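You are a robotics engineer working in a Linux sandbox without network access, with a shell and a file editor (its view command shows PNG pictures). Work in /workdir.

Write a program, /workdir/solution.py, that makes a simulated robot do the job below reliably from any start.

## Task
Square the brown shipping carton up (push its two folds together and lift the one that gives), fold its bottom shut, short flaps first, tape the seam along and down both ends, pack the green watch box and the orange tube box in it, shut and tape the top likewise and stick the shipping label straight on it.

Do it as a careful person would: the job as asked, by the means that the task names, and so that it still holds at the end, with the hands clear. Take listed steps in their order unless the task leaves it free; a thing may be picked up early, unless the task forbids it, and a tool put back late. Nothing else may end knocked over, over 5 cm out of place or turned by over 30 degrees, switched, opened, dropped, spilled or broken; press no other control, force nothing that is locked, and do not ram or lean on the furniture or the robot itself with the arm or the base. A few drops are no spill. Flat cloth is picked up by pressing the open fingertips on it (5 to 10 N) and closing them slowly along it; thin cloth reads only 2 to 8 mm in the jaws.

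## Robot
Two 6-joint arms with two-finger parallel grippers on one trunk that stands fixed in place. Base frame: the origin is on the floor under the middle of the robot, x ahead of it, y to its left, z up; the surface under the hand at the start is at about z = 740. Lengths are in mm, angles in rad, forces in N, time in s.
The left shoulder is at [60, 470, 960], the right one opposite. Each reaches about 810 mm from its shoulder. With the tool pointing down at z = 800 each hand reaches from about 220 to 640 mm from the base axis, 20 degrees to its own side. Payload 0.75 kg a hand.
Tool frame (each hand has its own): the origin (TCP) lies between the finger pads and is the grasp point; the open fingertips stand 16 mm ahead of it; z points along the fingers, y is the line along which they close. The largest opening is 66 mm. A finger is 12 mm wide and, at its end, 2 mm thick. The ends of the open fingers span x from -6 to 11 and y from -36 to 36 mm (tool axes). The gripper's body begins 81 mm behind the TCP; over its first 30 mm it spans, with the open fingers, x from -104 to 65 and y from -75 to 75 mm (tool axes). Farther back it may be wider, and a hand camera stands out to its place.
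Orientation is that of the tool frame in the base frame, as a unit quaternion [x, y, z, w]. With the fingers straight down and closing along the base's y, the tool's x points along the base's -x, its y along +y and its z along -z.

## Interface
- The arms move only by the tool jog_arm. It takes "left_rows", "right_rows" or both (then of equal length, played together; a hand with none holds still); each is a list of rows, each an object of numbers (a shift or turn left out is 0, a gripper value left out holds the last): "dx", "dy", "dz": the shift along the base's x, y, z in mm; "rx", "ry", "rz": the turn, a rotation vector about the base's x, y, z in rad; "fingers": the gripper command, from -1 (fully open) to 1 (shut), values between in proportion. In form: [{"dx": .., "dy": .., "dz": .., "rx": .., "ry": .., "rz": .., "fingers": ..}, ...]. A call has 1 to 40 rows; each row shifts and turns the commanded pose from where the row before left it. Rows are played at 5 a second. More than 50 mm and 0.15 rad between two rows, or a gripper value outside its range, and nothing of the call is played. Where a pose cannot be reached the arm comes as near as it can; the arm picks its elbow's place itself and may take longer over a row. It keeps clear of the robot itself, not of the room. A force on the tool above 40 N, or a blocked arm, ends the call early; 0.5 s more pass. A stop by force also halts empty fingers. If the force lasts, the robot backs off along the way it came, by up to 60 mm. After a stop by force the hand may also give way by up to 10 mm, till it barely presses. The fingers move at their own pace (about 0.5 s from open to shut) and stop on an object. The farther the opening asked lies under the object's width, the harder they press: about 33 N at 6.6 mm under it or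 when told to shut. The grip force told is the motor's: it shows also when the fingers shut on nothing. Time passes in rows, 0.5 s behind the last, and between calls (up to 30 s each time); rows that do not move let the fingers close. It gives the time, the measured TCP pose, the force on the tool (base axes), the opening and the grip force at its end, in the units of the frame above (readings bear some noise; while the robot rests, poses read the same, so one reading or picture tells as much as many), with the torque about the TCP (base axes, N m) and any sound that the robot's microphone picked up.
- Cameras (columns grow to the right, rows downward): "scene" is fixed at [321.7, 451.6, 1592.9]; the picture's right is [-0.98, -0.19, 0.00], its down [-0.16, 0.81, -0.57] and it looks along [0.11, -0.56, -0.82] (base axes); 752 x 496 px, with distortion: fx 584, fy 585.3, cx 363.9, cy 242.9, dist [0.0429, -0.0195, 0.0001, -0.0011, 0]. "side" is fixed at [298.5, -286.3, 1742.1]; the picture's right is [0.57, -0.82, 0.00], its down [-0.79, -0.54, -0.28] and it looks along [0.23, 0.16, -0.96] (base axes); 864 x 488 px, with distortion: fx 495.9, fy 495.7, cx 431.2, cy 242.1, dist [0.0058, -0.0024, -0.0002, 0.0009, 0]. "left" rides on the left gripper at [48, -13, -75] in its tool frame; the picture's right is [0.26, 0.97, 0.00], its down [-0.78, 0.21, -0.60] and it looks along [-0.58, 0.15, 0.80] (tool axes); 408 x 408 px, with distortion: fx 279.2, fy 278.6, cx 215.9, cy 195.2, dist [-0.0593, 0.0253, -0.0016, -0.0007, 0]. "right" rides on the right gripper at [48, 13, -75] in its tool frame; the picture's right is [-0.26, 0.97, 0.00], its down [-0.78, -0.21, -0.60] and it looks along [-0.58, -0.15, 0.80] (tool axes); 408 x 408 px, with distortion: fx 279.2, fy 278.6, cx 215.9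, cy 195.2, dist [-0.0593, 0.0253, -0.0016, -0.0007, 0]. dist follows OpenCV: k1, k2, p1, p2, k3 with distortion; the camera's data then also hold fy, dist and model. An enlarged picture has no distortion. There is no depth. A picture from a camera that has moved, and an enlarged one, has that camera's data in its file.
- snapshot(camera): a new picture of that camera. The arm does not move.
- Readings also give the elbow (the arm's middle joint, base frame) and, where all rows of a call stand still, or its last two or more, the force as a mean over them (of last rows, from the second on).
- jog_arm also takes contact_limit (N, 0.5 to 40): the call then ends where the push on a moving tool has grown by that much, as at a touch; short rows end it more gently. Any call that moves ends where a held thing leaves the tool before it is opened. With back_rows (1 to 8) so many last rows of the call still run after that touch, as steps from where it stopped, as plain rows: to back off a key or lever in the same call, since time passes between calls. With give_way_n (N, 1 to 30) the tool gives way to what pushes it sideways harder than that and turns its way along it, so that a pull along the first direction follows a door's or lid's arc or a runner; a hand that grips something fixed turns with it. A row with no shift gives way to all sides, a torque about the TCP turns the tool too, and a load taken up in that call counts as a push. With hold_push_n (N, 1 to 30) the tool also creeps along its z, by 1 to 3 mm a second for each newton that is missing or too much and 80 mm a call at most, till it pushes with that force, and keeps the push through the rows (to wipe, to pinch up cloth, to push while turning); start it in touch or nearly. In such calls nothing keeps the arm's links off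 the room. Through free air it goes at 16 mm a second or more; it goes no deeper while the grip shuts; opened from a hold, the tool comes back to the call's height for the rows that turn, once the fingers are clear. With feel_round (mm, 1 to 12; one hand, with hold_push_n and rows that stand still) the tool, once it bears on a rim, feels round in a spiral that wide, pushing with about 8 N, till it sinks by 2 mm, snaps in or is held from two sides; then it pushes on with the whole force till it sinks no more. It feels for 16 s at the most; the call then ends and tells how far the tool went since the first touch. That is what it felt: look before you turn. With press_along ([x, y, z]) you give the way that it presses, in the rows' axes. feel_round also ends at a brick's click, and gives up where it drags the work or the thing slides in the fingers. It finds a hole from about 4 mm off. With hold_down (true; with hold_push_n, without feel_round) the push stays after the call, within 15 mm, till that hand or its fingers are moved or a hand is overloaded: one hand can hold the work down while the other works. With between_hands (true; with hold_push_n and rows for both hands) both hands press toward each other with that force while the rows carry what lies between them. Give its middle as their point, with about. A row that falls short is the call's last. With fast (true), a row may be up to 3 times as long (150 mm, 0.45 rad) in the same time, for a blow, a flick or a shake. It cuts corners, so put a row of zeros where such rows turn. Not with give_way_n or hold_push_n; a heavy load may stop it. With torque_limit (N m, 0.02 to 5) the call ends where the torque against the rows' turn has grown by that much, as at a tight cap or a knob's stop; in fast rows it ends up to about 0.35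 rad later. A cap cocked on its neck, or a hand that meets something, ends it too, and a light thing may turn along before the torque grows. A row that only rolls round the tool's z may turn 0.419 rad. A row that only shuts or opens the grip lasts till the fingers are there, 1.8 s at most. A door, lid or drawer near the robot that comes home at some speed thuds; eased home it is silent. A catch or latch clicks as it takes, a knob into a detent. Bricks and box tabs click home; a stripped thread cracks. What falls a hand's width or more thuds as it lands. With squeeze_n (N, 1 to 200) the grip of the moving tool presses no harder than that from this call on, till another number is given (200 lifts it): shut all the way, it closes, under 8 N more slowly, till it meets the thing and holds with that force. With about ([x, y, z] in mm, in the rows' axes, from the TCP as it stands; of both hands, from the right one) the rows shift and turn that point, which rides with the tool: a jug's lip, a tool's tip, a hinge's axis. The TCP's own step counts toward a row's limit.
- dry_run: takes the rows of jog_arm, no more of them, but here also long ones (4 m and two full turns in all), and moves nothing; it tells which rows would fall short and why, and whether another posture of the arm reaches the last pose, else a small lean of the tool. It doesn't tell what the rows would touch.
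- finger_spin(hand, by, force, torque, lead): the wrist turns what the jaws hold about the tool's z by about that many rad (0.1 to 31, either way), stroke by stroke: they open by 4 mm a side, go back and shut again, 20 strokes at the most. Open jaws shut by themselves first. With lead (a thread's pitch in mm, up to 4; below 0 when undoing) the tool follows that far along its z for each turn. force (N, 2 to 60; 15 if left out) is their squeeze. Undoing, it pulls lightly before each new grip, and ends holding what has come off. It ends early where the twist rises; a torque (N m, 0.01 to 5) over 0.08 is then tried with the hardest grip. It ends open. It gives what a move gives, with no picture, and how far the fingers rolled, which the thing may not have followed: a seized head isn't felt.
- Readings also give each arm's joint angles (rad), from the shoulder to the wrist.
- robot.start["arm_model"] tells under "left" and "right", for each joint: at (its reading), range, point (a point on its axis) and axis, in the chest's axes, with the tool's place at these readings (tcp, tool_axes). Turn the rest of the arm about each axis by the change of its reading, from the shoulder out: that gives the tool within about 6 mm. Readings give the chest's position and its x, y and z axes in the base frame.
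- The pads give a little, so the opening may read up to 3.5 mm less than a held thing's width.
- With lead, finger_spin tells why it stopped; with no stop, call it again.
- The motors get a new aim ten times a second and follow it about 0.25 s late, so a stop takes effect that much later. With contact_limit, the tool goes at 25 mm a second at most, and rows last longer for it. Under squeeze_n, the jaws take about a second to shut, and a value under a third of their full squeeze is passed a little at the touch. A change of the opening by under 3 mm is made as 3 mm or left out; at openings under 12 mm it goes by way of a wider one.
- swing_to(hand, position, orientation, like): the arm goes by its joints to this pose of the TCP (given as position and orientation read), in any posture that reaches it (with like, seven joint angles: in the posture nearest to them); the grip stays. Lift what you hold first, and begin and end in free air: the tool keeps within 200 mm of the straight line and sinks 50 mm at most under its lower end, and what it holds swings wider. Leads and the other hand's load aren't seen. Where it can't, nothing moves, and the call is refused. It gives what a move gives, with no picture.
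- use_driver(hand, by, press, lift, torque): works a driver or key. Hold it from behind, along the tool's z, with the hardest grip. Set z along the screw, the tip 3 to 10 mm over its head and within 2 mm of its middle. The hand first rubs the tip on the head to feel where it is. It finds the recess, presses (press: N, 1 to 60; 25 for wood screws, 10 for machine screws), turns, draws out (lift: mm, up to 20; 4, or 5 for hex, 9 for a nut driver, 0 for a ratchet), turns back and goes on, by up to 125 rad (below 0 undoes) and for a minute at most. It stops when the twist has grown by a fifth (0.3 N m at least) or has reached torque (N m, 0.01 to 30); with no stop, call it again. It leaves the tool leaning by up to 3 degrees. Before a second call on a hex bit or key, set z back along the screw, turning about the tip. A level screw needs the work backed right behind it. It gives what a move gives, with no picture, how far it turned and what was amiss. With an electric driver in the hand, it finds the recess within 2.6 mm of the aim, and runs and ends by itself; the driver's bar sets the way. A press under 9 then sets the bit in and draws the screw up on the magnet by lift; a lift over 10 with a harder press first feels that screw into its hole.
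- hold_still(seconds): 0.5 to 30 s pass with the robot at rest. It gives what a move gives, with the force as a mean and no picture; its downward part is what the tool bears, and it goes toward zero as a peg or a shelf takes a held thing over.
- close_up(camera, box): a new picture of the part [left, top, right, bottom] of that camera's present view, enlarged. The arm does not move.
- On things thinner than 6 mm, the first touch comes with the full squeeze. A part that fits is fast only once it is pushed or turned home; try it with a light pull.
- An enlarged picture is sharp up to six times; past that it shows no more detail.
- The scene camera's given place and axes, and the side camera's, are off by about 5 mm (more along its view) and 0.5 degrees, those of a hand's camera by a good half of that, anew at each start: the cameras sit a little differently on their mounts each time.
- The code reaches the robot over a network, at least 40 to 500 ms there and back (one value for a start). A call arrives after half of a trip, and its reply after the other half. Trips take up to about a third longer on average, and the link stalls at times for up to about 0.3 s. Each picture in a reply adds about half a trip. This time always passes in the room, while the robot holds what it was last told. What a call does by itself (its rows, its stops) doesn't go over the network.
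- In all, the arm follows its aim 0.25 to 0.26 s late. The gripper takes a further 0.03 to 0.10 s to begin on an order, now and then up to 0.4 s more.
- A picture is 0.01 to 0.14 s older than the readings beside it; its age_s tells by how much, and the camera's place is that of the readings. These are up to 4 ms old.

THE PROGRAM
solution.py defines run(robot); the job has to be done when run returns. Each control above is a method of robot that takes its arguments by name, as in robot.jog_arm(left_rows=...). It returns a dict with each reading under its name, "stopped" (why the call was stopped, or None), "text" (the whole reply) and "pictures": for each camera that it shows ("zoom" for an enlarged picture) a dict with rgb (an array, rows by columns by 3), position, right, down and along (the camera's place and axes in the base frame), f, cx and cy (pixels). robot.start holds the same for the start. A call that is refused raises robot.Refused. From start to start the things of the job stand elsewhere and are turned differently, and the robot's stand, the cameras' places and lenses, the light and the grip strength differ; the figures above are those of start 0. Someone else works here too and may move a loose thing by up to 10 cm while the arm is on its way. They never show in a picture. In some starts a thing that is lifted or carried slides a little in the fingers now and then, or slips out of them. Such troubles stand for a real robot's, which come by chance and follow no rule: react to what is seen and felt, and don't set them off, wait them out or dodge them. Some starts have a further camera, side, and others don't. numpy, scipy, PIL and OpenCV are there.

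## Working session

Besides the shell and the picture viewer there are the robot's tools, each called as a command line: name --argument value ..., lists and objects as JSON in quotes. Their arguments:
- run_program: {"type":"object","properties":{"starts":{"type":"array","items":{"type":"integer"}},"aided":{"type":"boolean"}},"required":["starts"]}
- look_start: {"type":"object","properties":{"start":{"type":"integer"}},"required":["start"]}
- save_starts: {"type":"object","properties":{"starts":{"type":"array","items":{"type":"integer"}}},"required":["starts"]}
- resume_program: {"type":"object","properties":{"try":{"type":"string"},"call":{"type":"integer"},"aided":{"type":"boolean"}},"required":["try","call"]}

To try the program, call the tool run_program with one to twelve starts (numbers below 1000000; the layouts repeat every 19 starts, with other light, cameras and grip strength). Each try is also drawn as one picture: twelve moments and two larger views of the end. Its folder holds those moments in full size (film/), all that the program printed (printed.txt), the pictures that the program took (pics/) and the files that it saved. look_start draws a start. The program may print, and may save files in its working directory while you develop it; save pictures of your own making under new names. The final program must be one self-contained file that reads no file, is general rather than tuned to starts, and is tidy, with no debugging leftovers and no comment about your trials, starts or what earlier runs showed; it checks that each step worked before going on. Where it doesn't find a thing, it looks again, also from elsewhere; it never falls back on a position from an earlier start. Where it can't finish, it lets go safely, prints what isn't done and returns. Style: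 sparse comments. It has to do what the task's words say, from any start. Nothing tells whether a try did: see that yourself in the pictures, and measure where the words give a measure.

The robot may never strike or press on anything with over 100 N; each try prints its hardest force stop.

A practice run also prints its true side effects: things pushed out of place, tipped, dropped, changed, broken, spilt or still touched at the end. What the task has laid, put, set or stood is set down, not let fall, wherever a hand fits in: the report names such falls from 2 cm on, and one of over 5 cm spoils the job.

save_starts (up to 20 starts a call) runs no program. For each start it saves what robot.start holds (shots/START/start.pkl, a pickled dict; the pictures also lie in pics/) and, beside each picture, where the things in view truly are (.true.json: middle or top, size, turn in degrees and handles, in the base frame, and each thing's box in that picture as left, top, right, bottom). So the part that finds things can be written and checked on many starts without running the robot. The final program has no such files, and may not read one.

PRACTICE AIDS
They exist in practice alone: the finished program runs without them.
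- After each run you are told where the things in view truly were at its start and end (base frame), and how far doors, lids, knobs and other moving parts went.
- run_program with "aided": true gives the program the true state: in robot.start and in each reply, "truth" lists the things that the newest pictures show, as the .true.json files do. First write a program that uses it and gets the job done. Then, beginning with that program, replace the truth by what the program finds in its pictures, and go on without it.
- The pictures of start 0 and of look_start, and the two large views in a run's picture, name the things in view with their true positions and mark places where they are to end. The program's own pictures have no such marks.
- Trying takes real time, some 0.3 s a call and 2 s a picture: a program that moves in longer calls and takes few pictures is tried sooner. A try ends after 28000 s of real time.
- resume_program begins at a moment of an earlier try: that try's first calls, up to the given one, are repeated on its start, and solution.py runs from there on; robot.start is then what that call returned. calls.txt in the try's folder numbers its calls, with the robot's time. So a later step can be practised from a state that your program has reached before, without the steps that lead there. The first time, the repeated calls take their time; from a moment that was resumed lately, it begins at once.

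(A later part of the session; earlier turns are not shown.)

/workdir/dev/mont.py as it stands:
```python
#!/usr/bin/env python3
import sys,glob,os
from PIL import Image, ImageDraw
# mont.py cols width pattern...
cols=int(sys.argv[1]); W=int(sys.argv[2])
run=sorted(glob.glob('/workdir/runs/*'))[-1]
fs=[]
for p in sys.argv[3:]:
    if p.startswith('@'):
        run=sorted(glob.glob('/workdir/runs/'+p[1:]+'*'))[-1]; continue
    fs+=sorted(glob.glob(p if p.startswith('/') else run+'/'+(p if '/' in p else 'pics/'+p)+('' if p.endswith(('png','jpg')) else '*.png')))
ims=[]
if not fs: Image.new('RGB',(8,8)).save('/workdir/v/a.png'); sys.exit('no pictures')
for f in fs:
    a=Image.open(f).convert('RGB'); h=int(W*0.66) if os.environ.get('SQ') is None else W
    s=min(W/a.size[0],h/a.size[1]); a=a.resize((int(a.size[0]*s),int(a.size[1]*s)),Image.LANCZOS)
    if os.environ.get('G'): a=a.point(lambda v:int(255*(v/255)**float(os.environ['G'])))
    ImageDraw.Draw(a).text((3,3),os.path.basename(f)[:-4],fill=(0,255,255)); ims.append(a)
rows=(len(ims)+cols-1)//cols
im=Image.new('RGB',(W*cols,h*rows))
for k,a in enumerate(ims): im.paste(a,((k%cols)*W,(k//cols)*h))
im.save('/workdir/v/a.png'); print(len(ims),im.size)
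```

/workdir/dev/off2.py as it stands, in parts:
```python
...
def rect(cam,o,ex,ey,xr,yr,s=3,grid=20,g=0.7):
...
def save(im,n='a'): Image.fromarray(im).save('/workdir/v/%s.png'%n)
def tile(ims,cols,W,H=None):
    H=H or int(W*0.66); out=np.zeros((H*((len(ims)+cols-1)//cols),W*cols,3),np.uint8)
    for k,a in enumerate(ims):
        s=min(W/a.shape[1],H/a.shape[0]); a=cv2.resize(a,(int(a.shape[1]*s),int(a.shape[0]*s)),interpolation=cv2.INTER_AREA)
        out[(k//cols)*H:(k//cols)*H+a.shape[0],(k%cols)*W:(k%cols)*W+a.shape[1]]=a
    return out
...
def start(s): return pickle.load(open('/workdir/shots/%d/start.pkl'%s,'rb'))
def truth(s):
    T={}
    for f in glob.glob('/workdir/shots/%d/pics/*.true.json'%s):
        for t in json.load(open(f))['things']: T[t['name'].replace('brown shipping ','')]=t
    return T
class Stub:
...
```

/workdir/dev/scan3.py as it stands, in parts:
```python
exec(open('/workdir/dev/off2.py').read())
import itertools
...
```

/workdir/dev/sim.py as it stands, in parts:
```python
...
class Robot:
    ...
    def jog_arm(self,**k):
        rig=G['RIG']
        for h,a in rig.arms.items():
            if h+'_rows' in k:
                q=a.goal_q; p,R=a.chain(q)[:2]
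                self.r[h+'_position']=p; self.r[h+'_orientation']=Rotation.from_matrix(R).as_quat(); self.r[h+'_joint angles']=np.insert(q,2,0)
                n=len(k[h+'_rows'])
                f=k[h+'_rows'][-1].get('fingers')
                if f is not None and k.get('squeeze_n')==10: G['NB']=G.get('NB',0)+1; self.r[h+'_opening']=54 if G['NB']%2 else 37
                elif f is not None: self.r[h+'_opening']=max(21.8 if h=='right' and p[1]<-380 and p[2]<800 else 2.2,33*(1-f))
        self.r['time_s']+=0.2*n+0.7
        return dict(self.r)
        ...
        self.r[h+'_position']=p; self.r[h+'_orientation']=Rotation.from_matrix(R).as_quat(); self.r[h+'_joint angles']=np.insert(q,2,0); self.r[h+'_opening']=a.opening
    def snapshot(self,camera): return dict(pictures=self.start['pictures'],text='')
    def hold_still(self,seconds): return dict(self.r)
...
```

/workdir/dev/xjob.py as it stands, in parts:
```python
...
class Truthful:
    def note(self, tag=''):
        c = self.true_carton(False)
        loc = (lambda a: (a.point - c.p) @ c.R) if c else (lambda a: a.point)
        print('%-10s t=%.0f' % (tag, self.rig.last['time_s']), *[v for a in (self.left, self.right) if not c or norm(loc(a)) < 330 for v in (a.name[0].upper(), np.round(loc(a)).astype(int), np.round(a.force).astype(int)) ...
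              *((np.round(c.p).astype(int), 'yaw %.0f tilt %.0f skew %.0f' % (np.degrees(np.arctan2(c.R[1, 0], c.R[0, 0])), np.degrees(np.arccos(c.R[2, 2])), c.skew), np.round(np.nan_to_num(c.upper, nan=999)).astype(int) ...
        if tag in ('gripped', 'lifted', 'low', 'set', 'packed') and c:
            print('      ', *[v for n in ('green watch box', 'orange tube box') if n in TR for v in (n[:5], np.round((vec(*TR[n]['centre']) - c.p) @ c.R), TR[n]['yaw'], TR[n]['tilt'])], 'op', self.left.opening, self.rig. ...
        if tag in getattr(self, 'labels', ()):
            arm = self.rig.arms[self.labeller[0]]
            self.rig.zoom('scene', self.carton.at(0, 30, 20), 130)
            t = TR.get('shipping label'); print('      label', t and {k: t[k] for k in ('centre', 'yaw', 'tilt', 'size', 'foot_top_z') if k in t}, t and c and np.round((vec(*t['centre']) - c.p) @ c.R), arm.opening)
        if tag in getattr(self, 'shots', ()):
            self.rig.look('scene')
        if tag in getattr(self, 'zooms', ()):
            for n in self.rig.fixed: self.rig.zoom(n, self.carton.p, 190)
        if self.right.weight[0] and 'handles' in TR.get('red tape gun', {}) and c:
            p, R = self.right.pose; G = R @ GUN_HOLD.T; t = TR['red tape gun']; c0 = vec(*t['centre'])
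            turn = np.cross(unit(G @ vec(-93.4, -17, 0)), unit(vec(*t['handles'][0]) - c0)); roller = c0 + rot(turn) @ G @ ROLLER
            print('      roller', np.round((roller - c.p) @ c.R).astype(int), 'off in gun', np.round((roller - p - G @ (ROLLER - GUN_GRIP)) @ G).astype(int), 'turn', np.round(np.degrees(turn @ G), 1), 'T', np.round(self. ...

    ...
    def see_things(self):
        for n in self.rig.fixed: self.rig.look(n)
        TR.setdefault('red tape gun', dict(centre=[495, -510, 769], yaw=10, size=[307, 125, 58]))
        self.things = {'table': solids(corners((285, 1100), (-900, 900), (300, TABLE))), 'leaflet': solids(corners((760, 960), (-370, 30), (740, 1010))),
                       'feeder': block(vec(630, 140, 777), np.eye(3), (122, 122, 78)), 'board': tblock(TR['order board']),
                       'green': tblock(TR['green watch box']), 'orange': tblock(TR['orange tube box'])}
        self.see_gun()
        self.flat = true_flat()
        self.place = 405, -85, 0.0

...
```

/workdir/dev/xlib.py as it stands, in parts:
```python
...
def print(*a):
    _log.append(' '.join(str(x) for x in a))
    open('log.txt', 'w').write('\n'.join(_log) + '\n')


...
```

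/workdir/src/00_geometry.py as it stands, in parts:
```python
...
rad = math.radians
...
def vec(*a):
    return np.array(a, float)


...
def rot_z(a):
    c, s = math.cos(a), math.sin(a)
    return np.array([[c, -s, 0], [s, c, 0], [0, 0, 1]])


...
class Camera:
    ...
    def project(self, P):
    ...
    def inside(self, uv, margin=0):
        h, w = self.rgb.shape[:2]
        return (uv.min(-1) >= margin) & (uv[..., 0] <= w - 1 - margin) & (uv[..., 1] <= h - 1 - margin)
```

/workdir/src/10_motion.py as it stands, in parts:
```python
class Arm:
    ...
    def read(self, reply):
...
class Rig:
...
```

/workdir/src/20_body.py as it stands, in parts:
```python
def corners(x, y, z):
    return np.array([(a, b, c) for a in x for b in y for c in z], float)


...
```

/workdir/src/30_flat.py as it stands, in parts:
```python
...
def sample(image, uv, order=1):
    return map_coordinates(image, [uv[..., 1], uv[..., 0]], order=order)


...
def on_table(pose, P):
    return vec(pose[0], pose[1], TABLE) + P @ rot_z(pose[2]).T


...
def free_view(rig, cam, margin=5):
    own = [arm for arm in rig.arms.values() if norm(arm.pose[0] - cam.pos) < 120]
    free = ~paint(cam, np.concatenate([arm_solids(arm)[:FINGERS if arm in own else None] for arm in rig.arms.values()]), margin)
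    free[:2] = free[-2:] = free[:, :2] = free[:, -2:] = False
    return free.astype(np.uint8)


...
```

```bash
cd /workdir && dev/lg | grep -v '^fold' | sed 's/\[9. .. 9. 9.\]//g; s/ tilt 0 skew .//; s/op 2.\.. //; s/ turn .*//; s/.size.: \[76.0, 114.0, 0.0\],//' | cut -c1-150 | tail -100; G=0.7 dev/mont.py 5 380 '*_zoom'
```

```text
      roller [143   3 -51] off in gun [-3 -3 -3]
  NOTE heard: rip
116 -52 80 t=702 L [  0 -23   2] [-6  4 17] R [114   2 -58] [12  3 -5] [388 -60 848] yaw 1  
      roller [121   7 -55] off in gun [-1  7 -5]
  NOTE heard: snap, rip
116 -36 80 t=704 L [  0 -23   2] [-5  5 18] R [113   1 -42] [ 7  1 -7] [388 -60 848] yaw 1  
      roller [123   6 -40] off in gun [ 0 10 -6]
  NOTE heard: rip
116 -20 80 t=705 L [  0 -23   2] [-5  5 17] R [112   0 -23] [ 5  2 -8] [388 -60 848] yaw 1  
      roller [122   5 -20] off in gun [-1 10 -5]
  NOTE heard: rip
116 -5 80  t=707 L [  0 -23   2] [-4  5 17] R [112   0  -7] [ 5  0 -8] [388 -60 848] yaw 1  
      roller [122   4  -5] off in gun [ 0 11 -4]
  NOTE heard: rip
116 6 80   t=708 L [  0 -23   2] [-5  5 17] R [105   3   8] [ 6  1 -6] [388 -60 848] yaw 1  
      roller [115   9  10] off in gun [ 0 10 -5]
113 12 79  t=709 L [  0 -23   2] [-4  4 16] R [90 11 18] [ 6  4 -1] [388 -60 848] yaw 1  
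      roller [91 17 19] off in gun [-1  1 -6]
102 12 77  t=711 L [  0 -23   2] [-4  2 16] R [88  4 17] [6 5 1] [388 -60 848] yaw 1  
      roller [91 10 19] off in gun [-1  4 -7]
  NOTE heard: rip
88 11 73   t=712 L [  0 -23   2] [-4  3 16] R [81 -3 12] [5 4 4] [388 -60 848] yaw 1  
      roller [82  3 14] off in gun [-2  1 -6]
  NOTE heard: rip
70 11 69   t=714 L [  0 -23   2] [-4  5 16] R [65 -4 11] [5 2 5] [388 -60 848] yaw 1  
      roller [66  0 14] off in gun [-2  2 -4]
aside      t=718 L [11 48  2] [-1  2 16] R [64 -4 12] [3 2 4] [388 -60 848] yaw 1  
      roller [68  0 14] off in gun [-1  4 -4]
  NOTE heard: rip
36 11 67   t=720 L [11 48  2] [-2  1 16] R [33 -1 11] [3 2 4] [388 -60 848] yaw 1  
      roller [36  2 13] off in gun [-1  3 -3]
  NOTE heard: rip
2 11 65    t=723 L [11 48  2] [-1  2 15] R [-3  0 11] [4 3 3] [388 -60 848] yaw 1  
      roller [-2  2 14] off in gun [-2  2 -2]
  NOTE heard: rip
-31 11 63  t=725 L [11 48  2] [-1  2 16] R [-38   2  11] [3 3 3] [388 -60 848] yaw 1  
      roller [-37   3  13] off in gun [-1  2 -2]
  NOTE heard: rip
-65 11 61  t=727 L [11 48  2] [-1  2 16] R [-70  -1  11] [3 4 3] [388 -60 848] yaw 1  
      roller [-69   1  13] off in gun [-1  2 -2]
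after      t=728 L [11 48  2] [-1  1 16] R [-77   5  10] [0 1 3] [388 -60 848] yaw 1  
      roller [-77   3  13] off in gun [-2  2  1]
  NOTE heard: rip
-82 11 28  t=731 L [11 48  2] [-1  2 15] R [-89  -3   8] [0 0 3] [388 -60 848] yaw 1  
      roller [-88   2  13] off in gun [-1  6 -4]
-100 11 28 t=732 L [11 48  2] [-1  1 16] R [-107    0    5] [ 1 -3  3] [388 -60 848] yaw 1  
      roller [-104    1   13] off in gun [-1  9 -1]
-116 11 28 t=734 L [11 48  2] [-1  2 16] R [-125   -7   -6] [ 1 -3 -4] [388 -60 848] yaw 1  
      roller [-128  -11   -6] off in gun [-2 -2  4]
-120 0 28  t=735 L [11 48  2] [-1  2 15] R [-117   -3   -6] [ 0 -3 -3] [388 -60 848] yaw 1  
      roller [-119   -6   -6] off in gun [-2 -1  3]
  NOTE heard: rip
-116 -15 28 t=736 L [11 48  2] [ 0  0 15] R [-112    3  -17] [-6 -1 -2] [388 -60 848] yaw 1  
      roller [-120    1  -26] off in gun [ -3 -11   2]
  NOTE heard: rip
-116 -35 28 t=738 L [11 48  2] [ 0  0 15] R [-111    0  -37] [-4 -1 -2] [388 -60 848] yaw 1  
      roller [-120   -3  -46] off in gun [ -4 -13   4]
-116 -52 28 t=739 L [11 48  2] [-1  1 16] R [-111    1  -54] [-4  0 -1] [388 -60 848] yaw 1  
      roller [-121   -1  -63] off in gun [ -5 -12   2]
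near leg   t=739 L [11 48  2] [-1  1 16] R [-111    1  -54] [-4  0 -1] [388 -60 848] yaw 1  
      roller [-121   -1  -63] off in gun [ -5 -12   2]
  NOTE heard: snap, rip, snap
taped      t=742 L [11 48  2] [-2  1 15] R [-148    5   44] [-1  0 -8] [388 -60 848] yaw 1  
      roller [-157    3   35] off in gun [ -4 -12   2]
== 44 put_gun_back t=742 calls 455
gun down   t=755 L [11 48  2] [ 0 -2 14] [388 -60 848] yaw 1  
== 45 park(job.right) t=761 calls 464
== 46 see_carton t=764 calls 465
seen       t=764 L [12 87 72] [ 3 -3 -2] op 65.9 [388 -60 848] yaw 1  
== 47 take_label t=764 calls 466
  choose left peel room 19.2 (-1,) [ 0.94  0.78  1.83  1.19 -1.01  1.03]
at label   t=777 L [174 200 -35] [-2  2  1] op 65.9 [388 -60 848] yaw 1  
pinched    t=779 L [175 200 -30] [-9  5  9] op 65.9 [388 -60 848] yaw 1  
peeled     t=781 L [180 199 -17] [ 0 -1 -1] op 65.9 [388 -60 848] yaw 1  
peeled     t=783 L [199 195  50] [ 1  0 -2] op 65.9 [388 -60 848] yaw 1  
peeled     t=785 L [208 196  79] [ 0  0 -3] op 65.9 [388 -60 848] yaw 1  
== 48 lay_label t=785 calls 480
  choose left lower room 20.0 () [ 1.21  0.66  1.03  2.39 -1.24 -0.18]
laying     t=790 L [ -3  36 123] [ 2 -1 -1] op 65.9 [388 -60 848] yaw 1  
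      label {'centre': [412.0, -27.0, 933.0], 'yaw': -89.0, 'tilt': 55,  'foot_top_z': [887.0, 978.0]} [25. 33. 85.] 0.0
laying     t=793 L [-3 37 85] [ 0 -1  1] op 65.9 [388 -60 848] yaw 1  
      label {'centre': [413.0, -26.0, 895.0], 'yaw': -88.0, 'tilt': 54,  'foot_top_z': [850.0, 940.0]} [26. 34. 47.] 0.0
laying     t=796 L [-15  37  73] [ 2 -4 -1] op 65.9 [388 -60 848] yaw 1  
      label {'centre': [407.0, -26.0, 889.0], 'yaw': -88.0, 'tilt': 44,  'foot_top_z': [849.0, 928.0]} [20. 34. 41.] 0.0
laying     t=798 L [-31  37  54] [ 1 -2  1] op 65.9 [388 -60 848] yaw 1  
      label {'centre': [397.0, -26.0, 879.0], 'yaw': -89.0, 'tilt': 31,  'foot_top_z': [849.0, 908.0]} [10. 34. 31.] 0.0
laying     t=800 L [-41  37  30] [ 0 -1  1] op 65.9 [388 -60 848] yaw 1  
      label {'centre': [392.0, -27.0, 867.0], 'yaw': -88.0, 'tilt': 15,  'foot_top_z': [850.0, 884.0]} [ 5. 33. 19.] 0.0
laying     t=803 L [-45  37  14] [-3  5 14] op 65.9 [388 -60 848] yaw 1  
      label {'centre': [390.0, -27.0, 858.0], 'yaw': -88.0, 'tilt': 1,  'foot_top_z': [849.0, 868.0]} [ 2. 33. 10.] 1.1
  choose right press room 20.0 (90, 1) [ 0.84  0.7   1.05  0.17  1.2  -0.89]
laying     t=809 L [-45  37  13] [-2  5 12] R [34 36  4] [-1 -3 16] op 0.0 [388 -61 848] yaw 1  
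      label {'centre': [390.0, -28.0, 858.0], 'yaw': -88.0, 'tilt': 0,  'foot_top_z': [849.0, 866.0]} [ 3. 33. 10.] 1.5
laying     t=811 L [-45  38   7] [-2  2  9] R [34 35  4] [-2 -3 14] op 0.0 [388 -60 848] yaw 1  
      label {'centre': [388.0, -27.0, 853.0], 'yaw': -88.0, 'tilt': 0,  'foot_top_z': [849.0, 857.0]} [ 0. 34.  5.] 12.6
laying     t=813 L [-63  42   8] [ 5 -5  4] R [34 36  5] [-2 -4 15] op 0.0 [388 -60 848] yaw 1  
      label {'centre': [388.0, -27.0, 851.0], 'yaw': -88.0, 'tilt': 0,  'foot_top_z': [849.0, 852.0]} [ 0. 34.  3.] 12.6
taped      t=828 op 0.0 [388 -61 848] yaw 1  
laying     t=828 op 0.0 [388 -61 848] yaw 1  
      label {'centre': [388.0, -27.0, 851.0], 'yaw': -88.0, 'tilt': 0,  'foot_top_z': [849.0, 852.0]} [ 1. 34.  3.] 13.3
14 (1900, 750)
```

View /workdir/v/a.png

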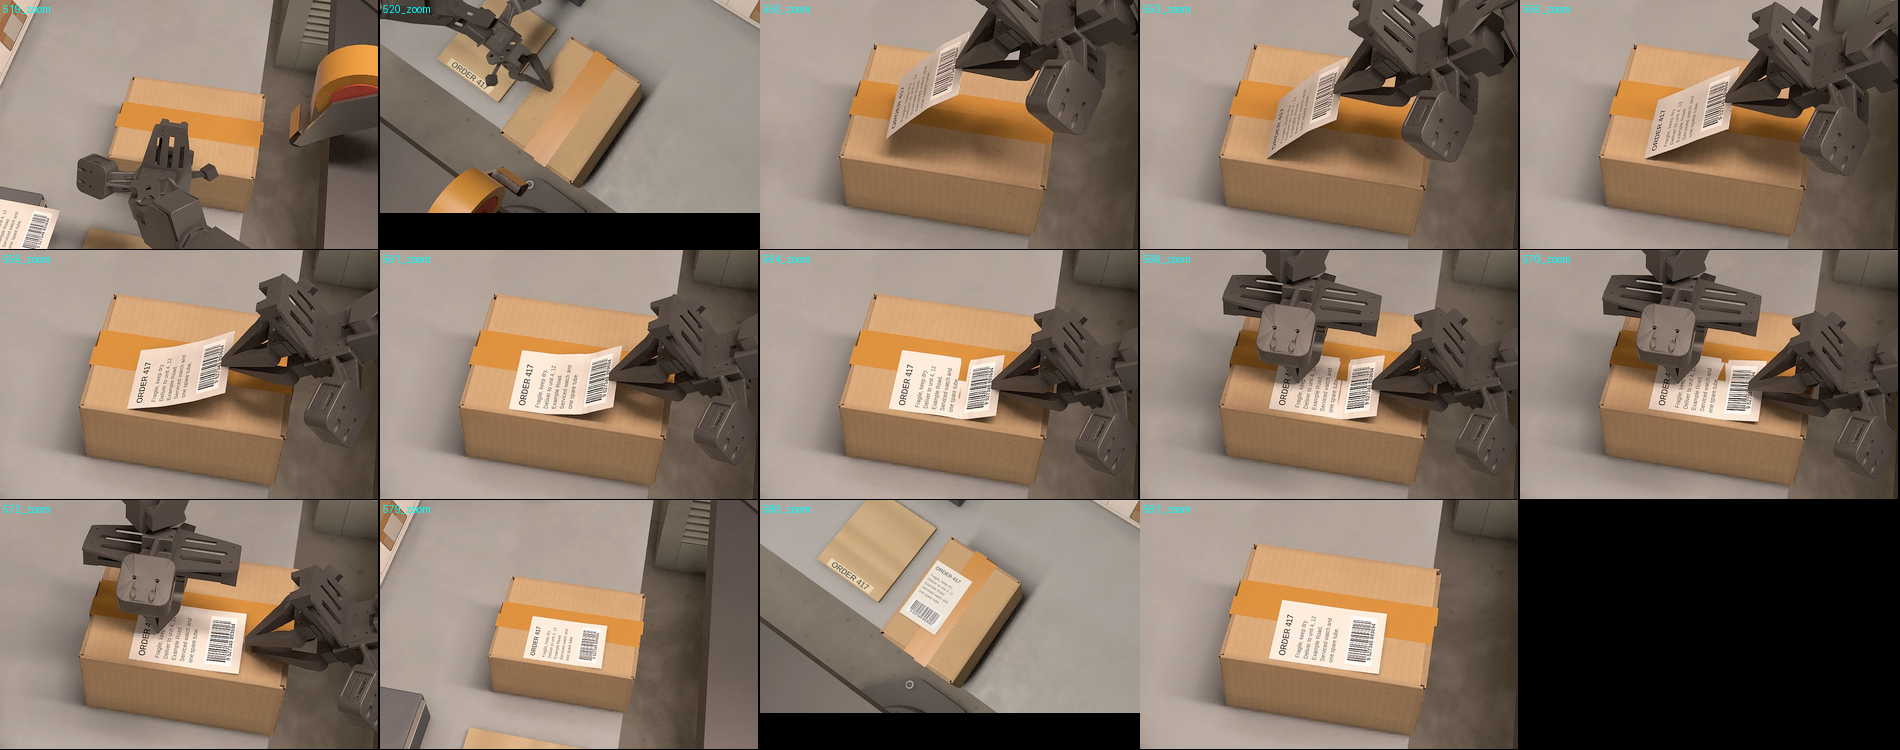

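```bash
cd /workdir
python3 - <<'E'
exec(open('/workdir/dev/off2.py').read())
ims=[]
for s in range(19):
    T=truth(s); c=T['carton']; a=rad(c['yaw']); A=vec(*c['centre'][:2])-105*vec(math.cos(a),math.sin(a))
    f=lambda n:(np.round(T[n]['centre'][:2]).astype(int).tolist(),int(T[n]['yaw'])) if n in T and 'yaw' in T[n] else None
    st=start(s)
    print(s,'A',A.astype(int),c['yaw'],'gun',f('red tape gun'),'board',f('order board'),'g',f('green watch box'),'o',f('orange tube box'),'lab',f('shipping label'),'cam',np.round(st['pictures']['scene']['position']).astype(int),'side' in st['pictures'])
    cam=Camera(st['pictures']['scene'])
    im=rect(cam,vec(0,0,740),-Y,X,(-450,780),(120,900),s=0.39,grid=0,g=0.75); im=np.ascontiguousarray(im); cv2.putText(im,str(s),(3,16),0,0.6,(0,255,255),2)
    ims.append(im)
save(tile(ims,4,480,305))
print(sorted({k for s in range(19) for k in truth(s) if 'carton' not in k}))
E
```

```text
0 A [430 -43] -90.0 gun None board ([420, 170], -90) g ([455, 100], -77) o ([483, 223], 162) lab ([604, 140], -90) cam [ 322  452 1593] True
1 A [431 -21] -115.0 gun ([381, -522], 3) board ([319, 205], -93) g ([409, 146], 73) o ([402, 275], 111) lab ([526, 94], -68) cam [ -71  537 1906] True
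2 A [457 -49] -93.0 gun None board ([409, 217], -99) g ([367, 266], 20) o ([503, 209], -124) lab ([614, 163], -96) cam [ 386 -724 1520] True
3 A [398 -88] -62.0 gun None board ([425, 120], -106) g ([355, 156], 29) o ([484, 79], -121) lab ([621, 72], -90) cam [ 286 -820 1448] True
4 A [ 369 -171] -83.0 gun None board None g ([401, -6], -123) o ([261, 107], 10) lab ([517, -24], -107) cam [  71 -870 1902] True
5 A [365 -22] -83.0 gun None board ([396, 208], -105) g ([333, 130], -163) o ([468, 262], -81) lab ([575, 116], -83) cam [ 164 -583 1547] True
6 A [489  66] -92.0 gun None board ([420, 220], -90) g ([337, 223], -167) o ([499, 169], 73) lab ([604, 190], -90) cam [ 160  684 1390] True
7 A [381  16] -68.0 gun None board ([357, 230], -97) g ([308, 314], 12) o ([452, 242], 82) lab ([563, 163], -91) cam [1088 -377 1423] TrueTraceback (most recent call last):
  File "<stdin>", line 4, in <module>
KeyError: 'carton'
```

View /workdir/v/a.png

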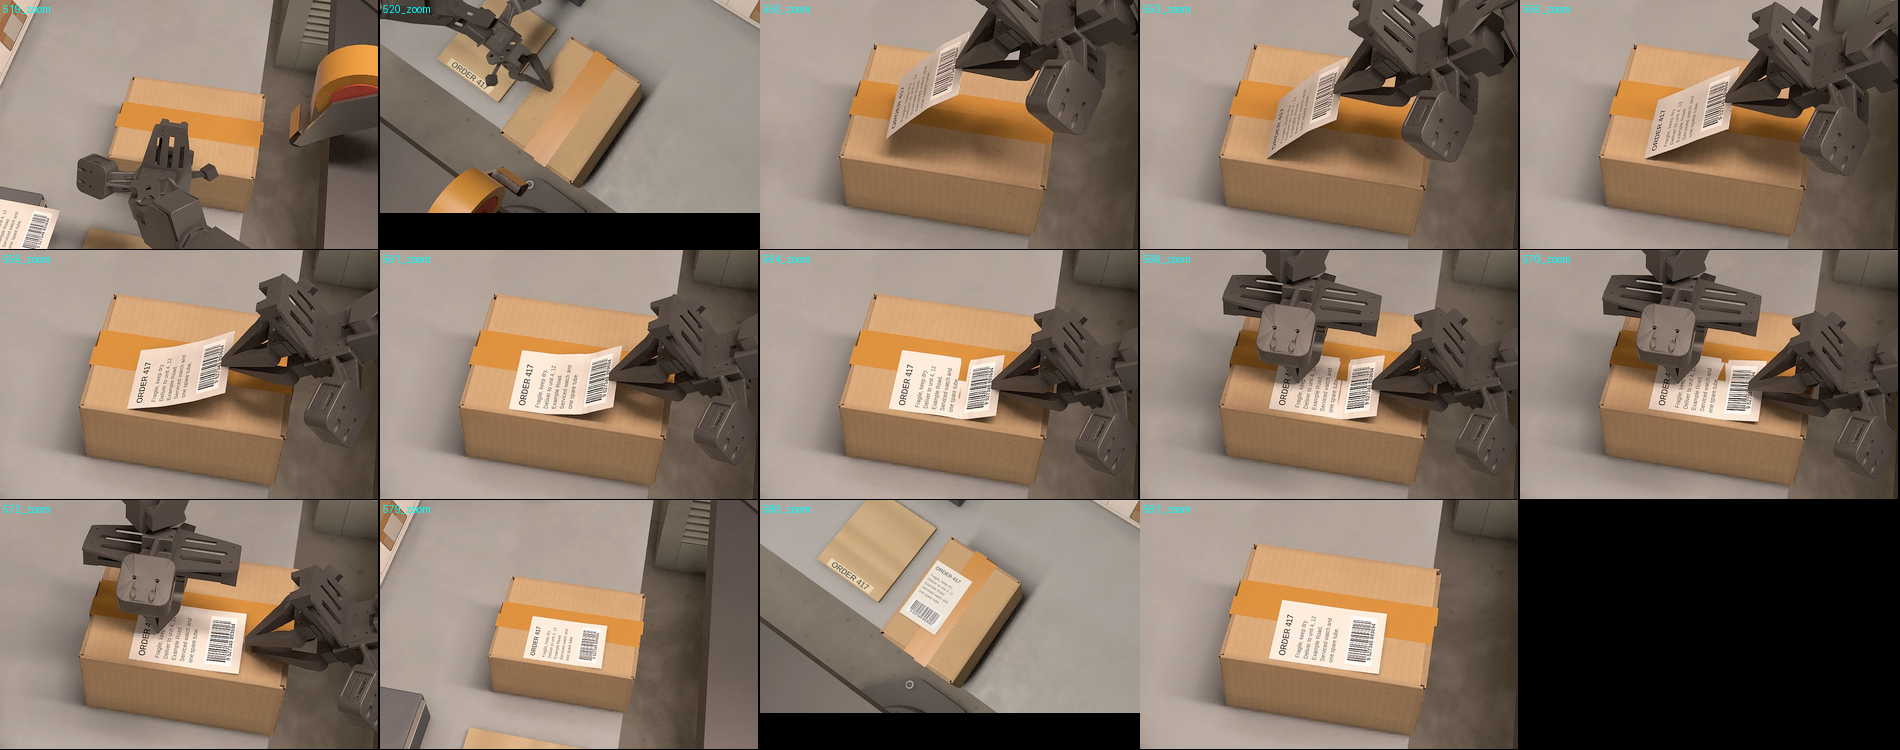

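```bash
cd /workdir && ls runs | cut -d_ -f1 | uniq -c | awk '$1>1'; ls runs/00[4-9]* -d | head -30; ls runs/052_start0 | head -20; ls runs/052_start0/pics | tail -6; python3 - <<'E'
exec(open('/workdir/dev/off2.py').read())
ims=[]
for s in range(19):
    T=truth(s); st=start(s)
    if 'carton' in T:
        c=T['carton']; a=rad(c['yaw']); A=vec(*c['centre'][:2])-105*vec(math.cos(a),math.sin(a))
    f=lambda n:(np.round(T[n]['centre'][:2]).astype(int).tolist(),int(T[n]['yaw'])) if n in T and 'yaw' in T[n] else None
    if s>7: print(s,'A',A.astype(int),c['yaw'],'gun',f('red tape gun'),'board',f('order board'),'g',f('green watch box'),'o',f('orange tube box'),'lab',f('shipping label'),'cam',np.round(st['pictures']['scene']['position']).astype(int),'side' in st['pictures'])
    cam=Camera(st['pictures']['scene'])
    im=rect(cam,vec(0,0,740),-Y,X,(-450,780),(120,900),s=0.39,grid=0,g=0.75); im=np.ascontiguousarray(im); cv2.putText(im,str(s),(3,16),0,0.6,(0,255,255),2)
    ims.append(im)
save(tile(ims,4,480,305))
print(sorted({k for s in range(19) for k in truth(s) if 'carton' not in k}))
E
```

```text
      2 010
runs/004_start0
runs/005_start0
runs/006_start0
runs/007_start0
runs/008_start12
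runs/009_start12
calls.txt
ck43.pkl
ck44.pkl
ck45.pkl
ck46.pkl
ck47.pkl
ck48.pkl
film
film.png
log.txt
pics
printed.txt
solution.py
579_zoom.json
579_zoom.png
580_zoom.json
580_zoom.png
581_zoom.json
581_zoom.png
8 A [381  16] -68.0 gun ([460, -629], 3) board None g ([324, 153], -9) o ([456, 17], -176) lab ([566, 10], -83) cam [-122  535 1699] True
9 A [334 -44] -52.0 gun None board ([381, 152], -88) g ([382, 108], 179) o ([473, 160], -76) lab ([566, 126], -82) cam [ 388 -653 1569] True
10 A [374   8] -85.0 gun None board ([374, 269], -81) g ([329, 306], -102) o ([430, 216], -2) lab ([558, 194], -77) cam [ 188 -495 1637] True
11 A [375 -26] -81.0 gun None board ([346, 137], -103) g ([315, 183], 113) o ([426, 151], -100) lab ([511, 82], -87) cam [ -24 -875 1794] True
12 A [500 -50] -93.0 gun None board ([433, 194], -75) g ([389, 143], -154) o ([503, 274], 94) lab ([628, 120], -103) cam [ 447 -816 1374] True
13 A [402 -11] -68.0 gun None board ([370, 163], -103) g ([314, 256], -141) o ([431, 96], -7) lab ([568, 120], -80) cam [ 269 -690 1530] True
14 A [375 -85] -57.0 gun None board ([408, 125], -88) g ([378, 88], -172) o ([463, 112], -89) lab ([626, 95], -91) cam [ 116 -693 1492] True
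15 A [ 368 -130] -41.0 gun None board ([437, 116], -95) g ([367, 175], -79) o ([455, 186], 100) lab ([617, 81], -115) cam [ 153 -700 1552] True
16 A [350  29] -76.0 gun ([440, -417], 7) board ([361, 232], -90) g ([322, 195], 47) o ([447, 209], 47) lab ([577, 234], -104) cam [-306 -658 1694] True
17 A [412 -44] -72.0 gun None board ([420, 170], -90) g ([343, 135], -46) o ([496, 104], -124) lab ([601, 123], -88) cam [  31 -791 1339] True
18 A [442 -39] -82.0 gun None board ([370, 181], -96) g ([334, 257], 177) o ([292, 169], 179) lab ([570, 149], -103) cam [  94 -766 1916] True
['green watch box', 'label feeder', 'orange tube box', 'order board', 'red tape gun', 'shipping label']
```

View /workdir/v/a.png

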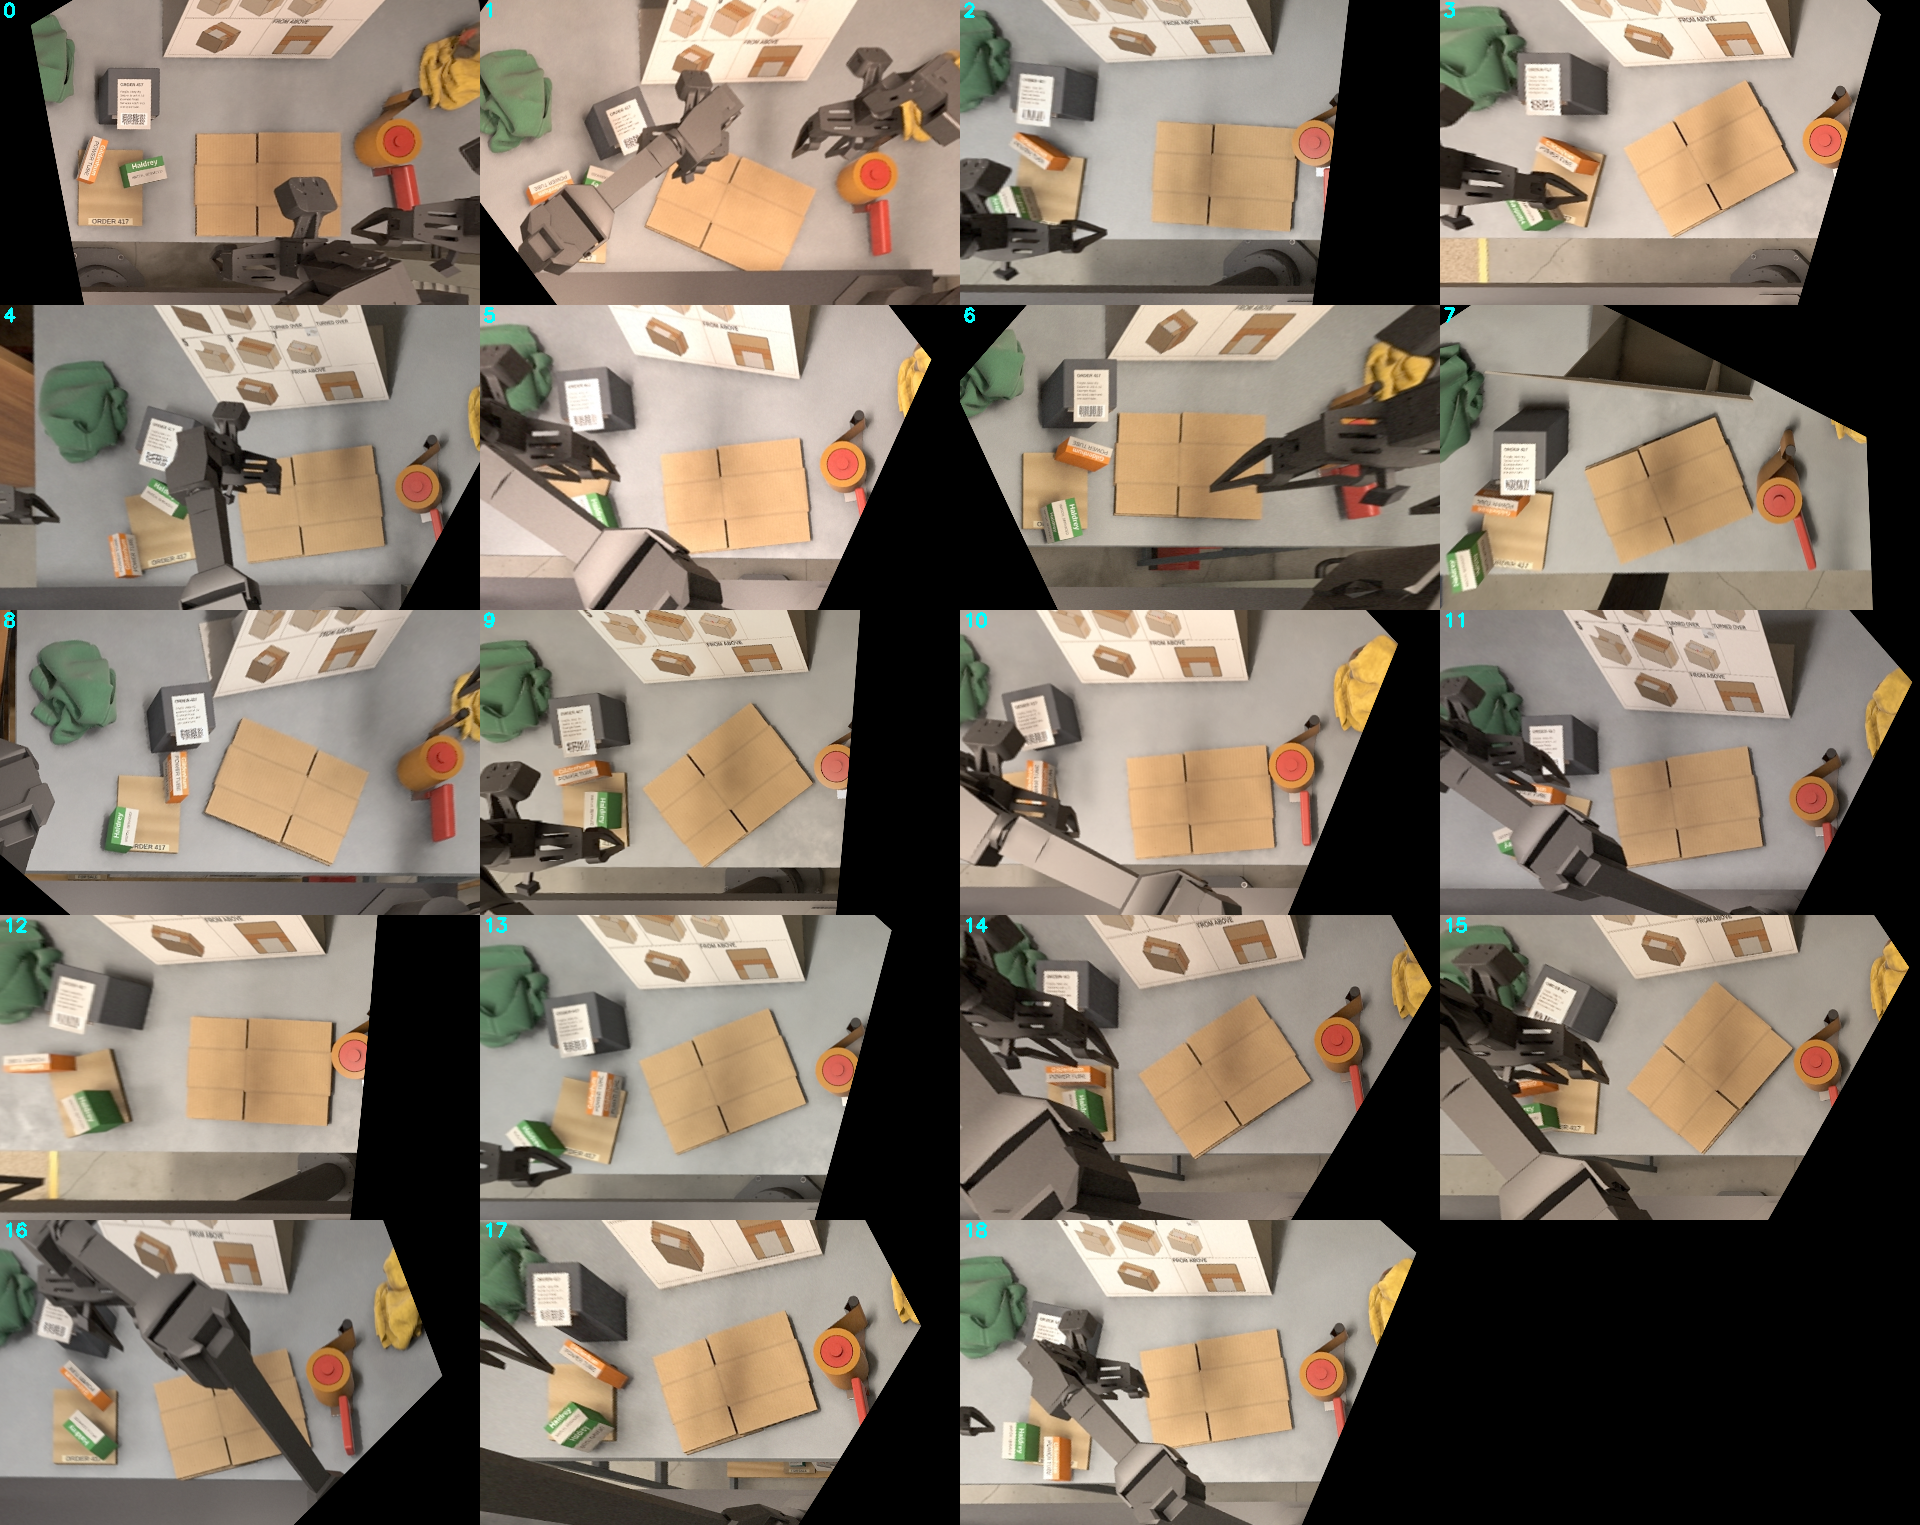

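```bash
cd /workdir && python3 - <<'E'
exec(open('/workdir/dev/off2.py').read())
np.set_printoptions(precision=2,suppress=True)
import collections
D=collections.defaultdict(list)
ims=[]
for s in range(19):
    T=truth(s); st=start(s); rig=Rig(Stub(s))
    for n,cam in rig.fixed.items():
        if 'carton' not in T: continue
        c=T['carton']; a=rad(c['yaw']); pose=vec(c['centre'][0]-105*math.cos(a),c['centre'][1]-105*math.sin(a),a)
        free=free_view(rig,cam,8); L=np.log(cv2.GaussianBlur(cam.rgb.astype(np.float32),(0,0),0.8)+4)
        def px(P):
            uv=cam.project(P); ok=cam.inside(uv,2); uv=uv[ok]; uv=uv[sample(free,uv,0)>0]
            return np.stack([sample(L[...,k],uv) for k in range(3)],-1)
        G=corners(np.arange(300,620,10),np.arange(-600,300,10),(740,))
        allp=px(G); f=lambda v:np.c_[v[:,0]-v[:,2],v[:,1]-(v[:,0]+v[:,2])/2,v.mean(1)]
        F=f(allp); low=F[F[:,0]<np.percentile(F[:,0],20)+0.15]; ref=np.median(low,0)
        D['ref'].append(ref); D['table sd'].append(np.percentile(abs(low-ref),80,axis=0))
        def add(k,P):
            v=px(P)
            if len(v)>3: D[k].append(np.median(f(v),0)-ref)
        add('carton',on_table(pose,corners(np.arange(20,340,20),np.arange(-110,110,20),(10,))))
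        for k,name,pts in (('board','order board',corners((-40,-20,0,20),(-60,-30,0,30,60),(4,))),('label','shipping label',corners((-33,33),range(-50,51,10),(0,))),('hub','red tape gun',corners((20,35,50),(-8,8,24),(29,))),('roll','red tape gun',np.array([(35+45*math.cos(t),8+45*math.sin(t),25) for t in range(12)])),('handle','red tape gun',corners(range(-140,-40,10),(-18,),(18,)))):
            if name in T: add(k,vec(*T[name]['centre'])+pts@rot_z(rad(T[name]['yaw'])).T)
        for k,name,h in (('green','green watch box',(40,22,21)),('orange','orange tube box',(45,15,19))):
            if name in T:
                v=px(vec(*T[name]['centre'])+corners(np.linspace(-h[0],h[0],15),np.linspace(-h[1],h[1],9),(h[2],))@rot_z(rad(T[name]['yaw'])).T)
                if len(v)>100:
                    v=f(v)-ref; sat=np.hypot(v[:,0],v[:,1]); D[k].append(np.median(v[sat>np.percentile(sat,75)],0)); D[k+' white'].append(np.median(v[v[:,2]>np.percentile(v[:,2],85)],0))
        add('floor',corners((165,175),range(-400,300,20),(740,)))
for k,v in D.items():
    v=np.array(v); print('%-13s'%k,len(v),'min',v.min(0),'p15',np.percentile(v,15,axis=0),'med',np.median(v,0),'p85',np.percentile(v,85,axis=0),'max',v.max(0))
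print([ (s,[k for k in start(s)['pictures']]) for s in range(19) if len(start(s)['pictures'])!=4])
print(np.round([np.r_[start(s)['left_position'],start(s)['right_position']] for s in range(19)]).astype(int).tolist())
E
```

```text
ref           36 min [-0.02 -0.03  4.72] p15 [ 0.07 -0.01  4.91] med [0.13 0.   5.03] p85 [0.18 0.02 5.14] max [0.27 0.03 5.36]
table sd      36 min [0.01 0.   0.09] p15 [0.02 0.   0.14] med [0.02 0.01 0.19] p85 [0.03 0.01 0.3 ] max [0.04 0.01 0.37]
carton        36 min [ 0.54  0.05 -0.24] p15 [ 0.59  0.06 -0.19] med [ 0.61  0.06 -0.14] p85 [ 0.62  0.06 -0.06] max [0.62 0.07 0.14]
board         19 min [ 0.15  0.05 -0.3 ] p15 [ 0.46  0.06 -0.21] med [ 0.5   0.06 -0.06] p85 [0.52 0.07 0.05] max [0.58 0.16 0.12]
label         33 min [-0.1  -0.02 -0.48] p15 [-0.03 -0.   -0.09] med [0.02 0.   0.28] p85 [0.06 0.01 0.38] max [0.09 0.03 0.55]
green         10 min [ 0.04  0.35 -1.17] p15 [ 0.06  0.4  -0.88] med [ 0.08  0.48 -0.43] p85 [ 0.14  0.53 -0.2 ] max [ 0.41  0.57 -0.14]
green white   10 min [0.05 0.   0.18] p15 [0.07 0.   0.24] med [0.1  0.01 0.33] p85 [0.11 0.02 0.45] max [0.12 0.03 0.5 ]
orange        16 min [ 0.57 -0.   -1.04] p15 [ 0.62  0.01 -0.44] med [ 0.89  0.02 -0.06] p85 [1.18 0.1  0.07] max [1.69 0.19 0.17]
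orange white  16 min [ 0.06 -0.01  0.06] p15 [ 0.11 -0.01  0.22] med [0.15 0.   0.28] p85 [0.25 0.02 0.4 ] max [0.35 0.05 0.44]
floor         31 min [ 0.04 -0.02 -1.66] p15 [ 0.08 -0.02 -1.29] med [ 0.1  -0.01 -0.62] p85 [ 0.22  0.01 -0.42] max [ 0.27  0.02 -0.18]
hub           2 min [ 1.39 -0.5  -0.63] p15 [ 1.4  -0.49 -0.61] med [ 1.42 -0.49 -0.58] p85 [ 1.45 -0.49 -0.55] max [ 1.46 -0.49 -0.54]
roll          2 min [ 1.33  0.18 -0.4 ] p15 [ 1.35  0.19 -0.39] med [ 1.39  0.22 -0.37] p85 [ 1.42  0.24 -0.35] max [ 1.44  0.25 -0.34]
handle        2 min [ 1.31 -0.49 -0.57] p15 [ 1.32 -0.49 -0.56] med [ 1.34 -0.47 -0.54] p85 [ 1.35 -0.46 -0.51] max [ 1.36 -0.46 -0.5 ]
[]
[[279, 76, 1049, 321, -146, 1065], [332, 120, 1016, 372, -188, 1010], [311, 168, 1077, 329, -126, 986], [344, 77, 1025, 363, -205, 997], [287, 24, 1067, 363, -356, 981], [386, 158, 950, 336, -107, 1042], [315, 161, 1034, 276, -81, 1054], [349, 228, 974, 342, -82, 978], [397, 598, 938, 444, -373, 1050], [335, 107, 981, 327, -133, 1044], [379, 175, 978, 283, -56, 1071], [317, 157, 1046, 330, -122, 1030], [334, 115, 1008, 320, -148, 1033], [331, 122, 1013, 262, -122, 1073], [279, 75, 1052, 374, -185, 1018], [332, 120, 1010, 363, -205, 1046], [309, 171, 1060, 331, -120, 1022], [280, 74, 1064, 322, -144, 997], [320, 150, 1014, 389, -150, 978]]
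```

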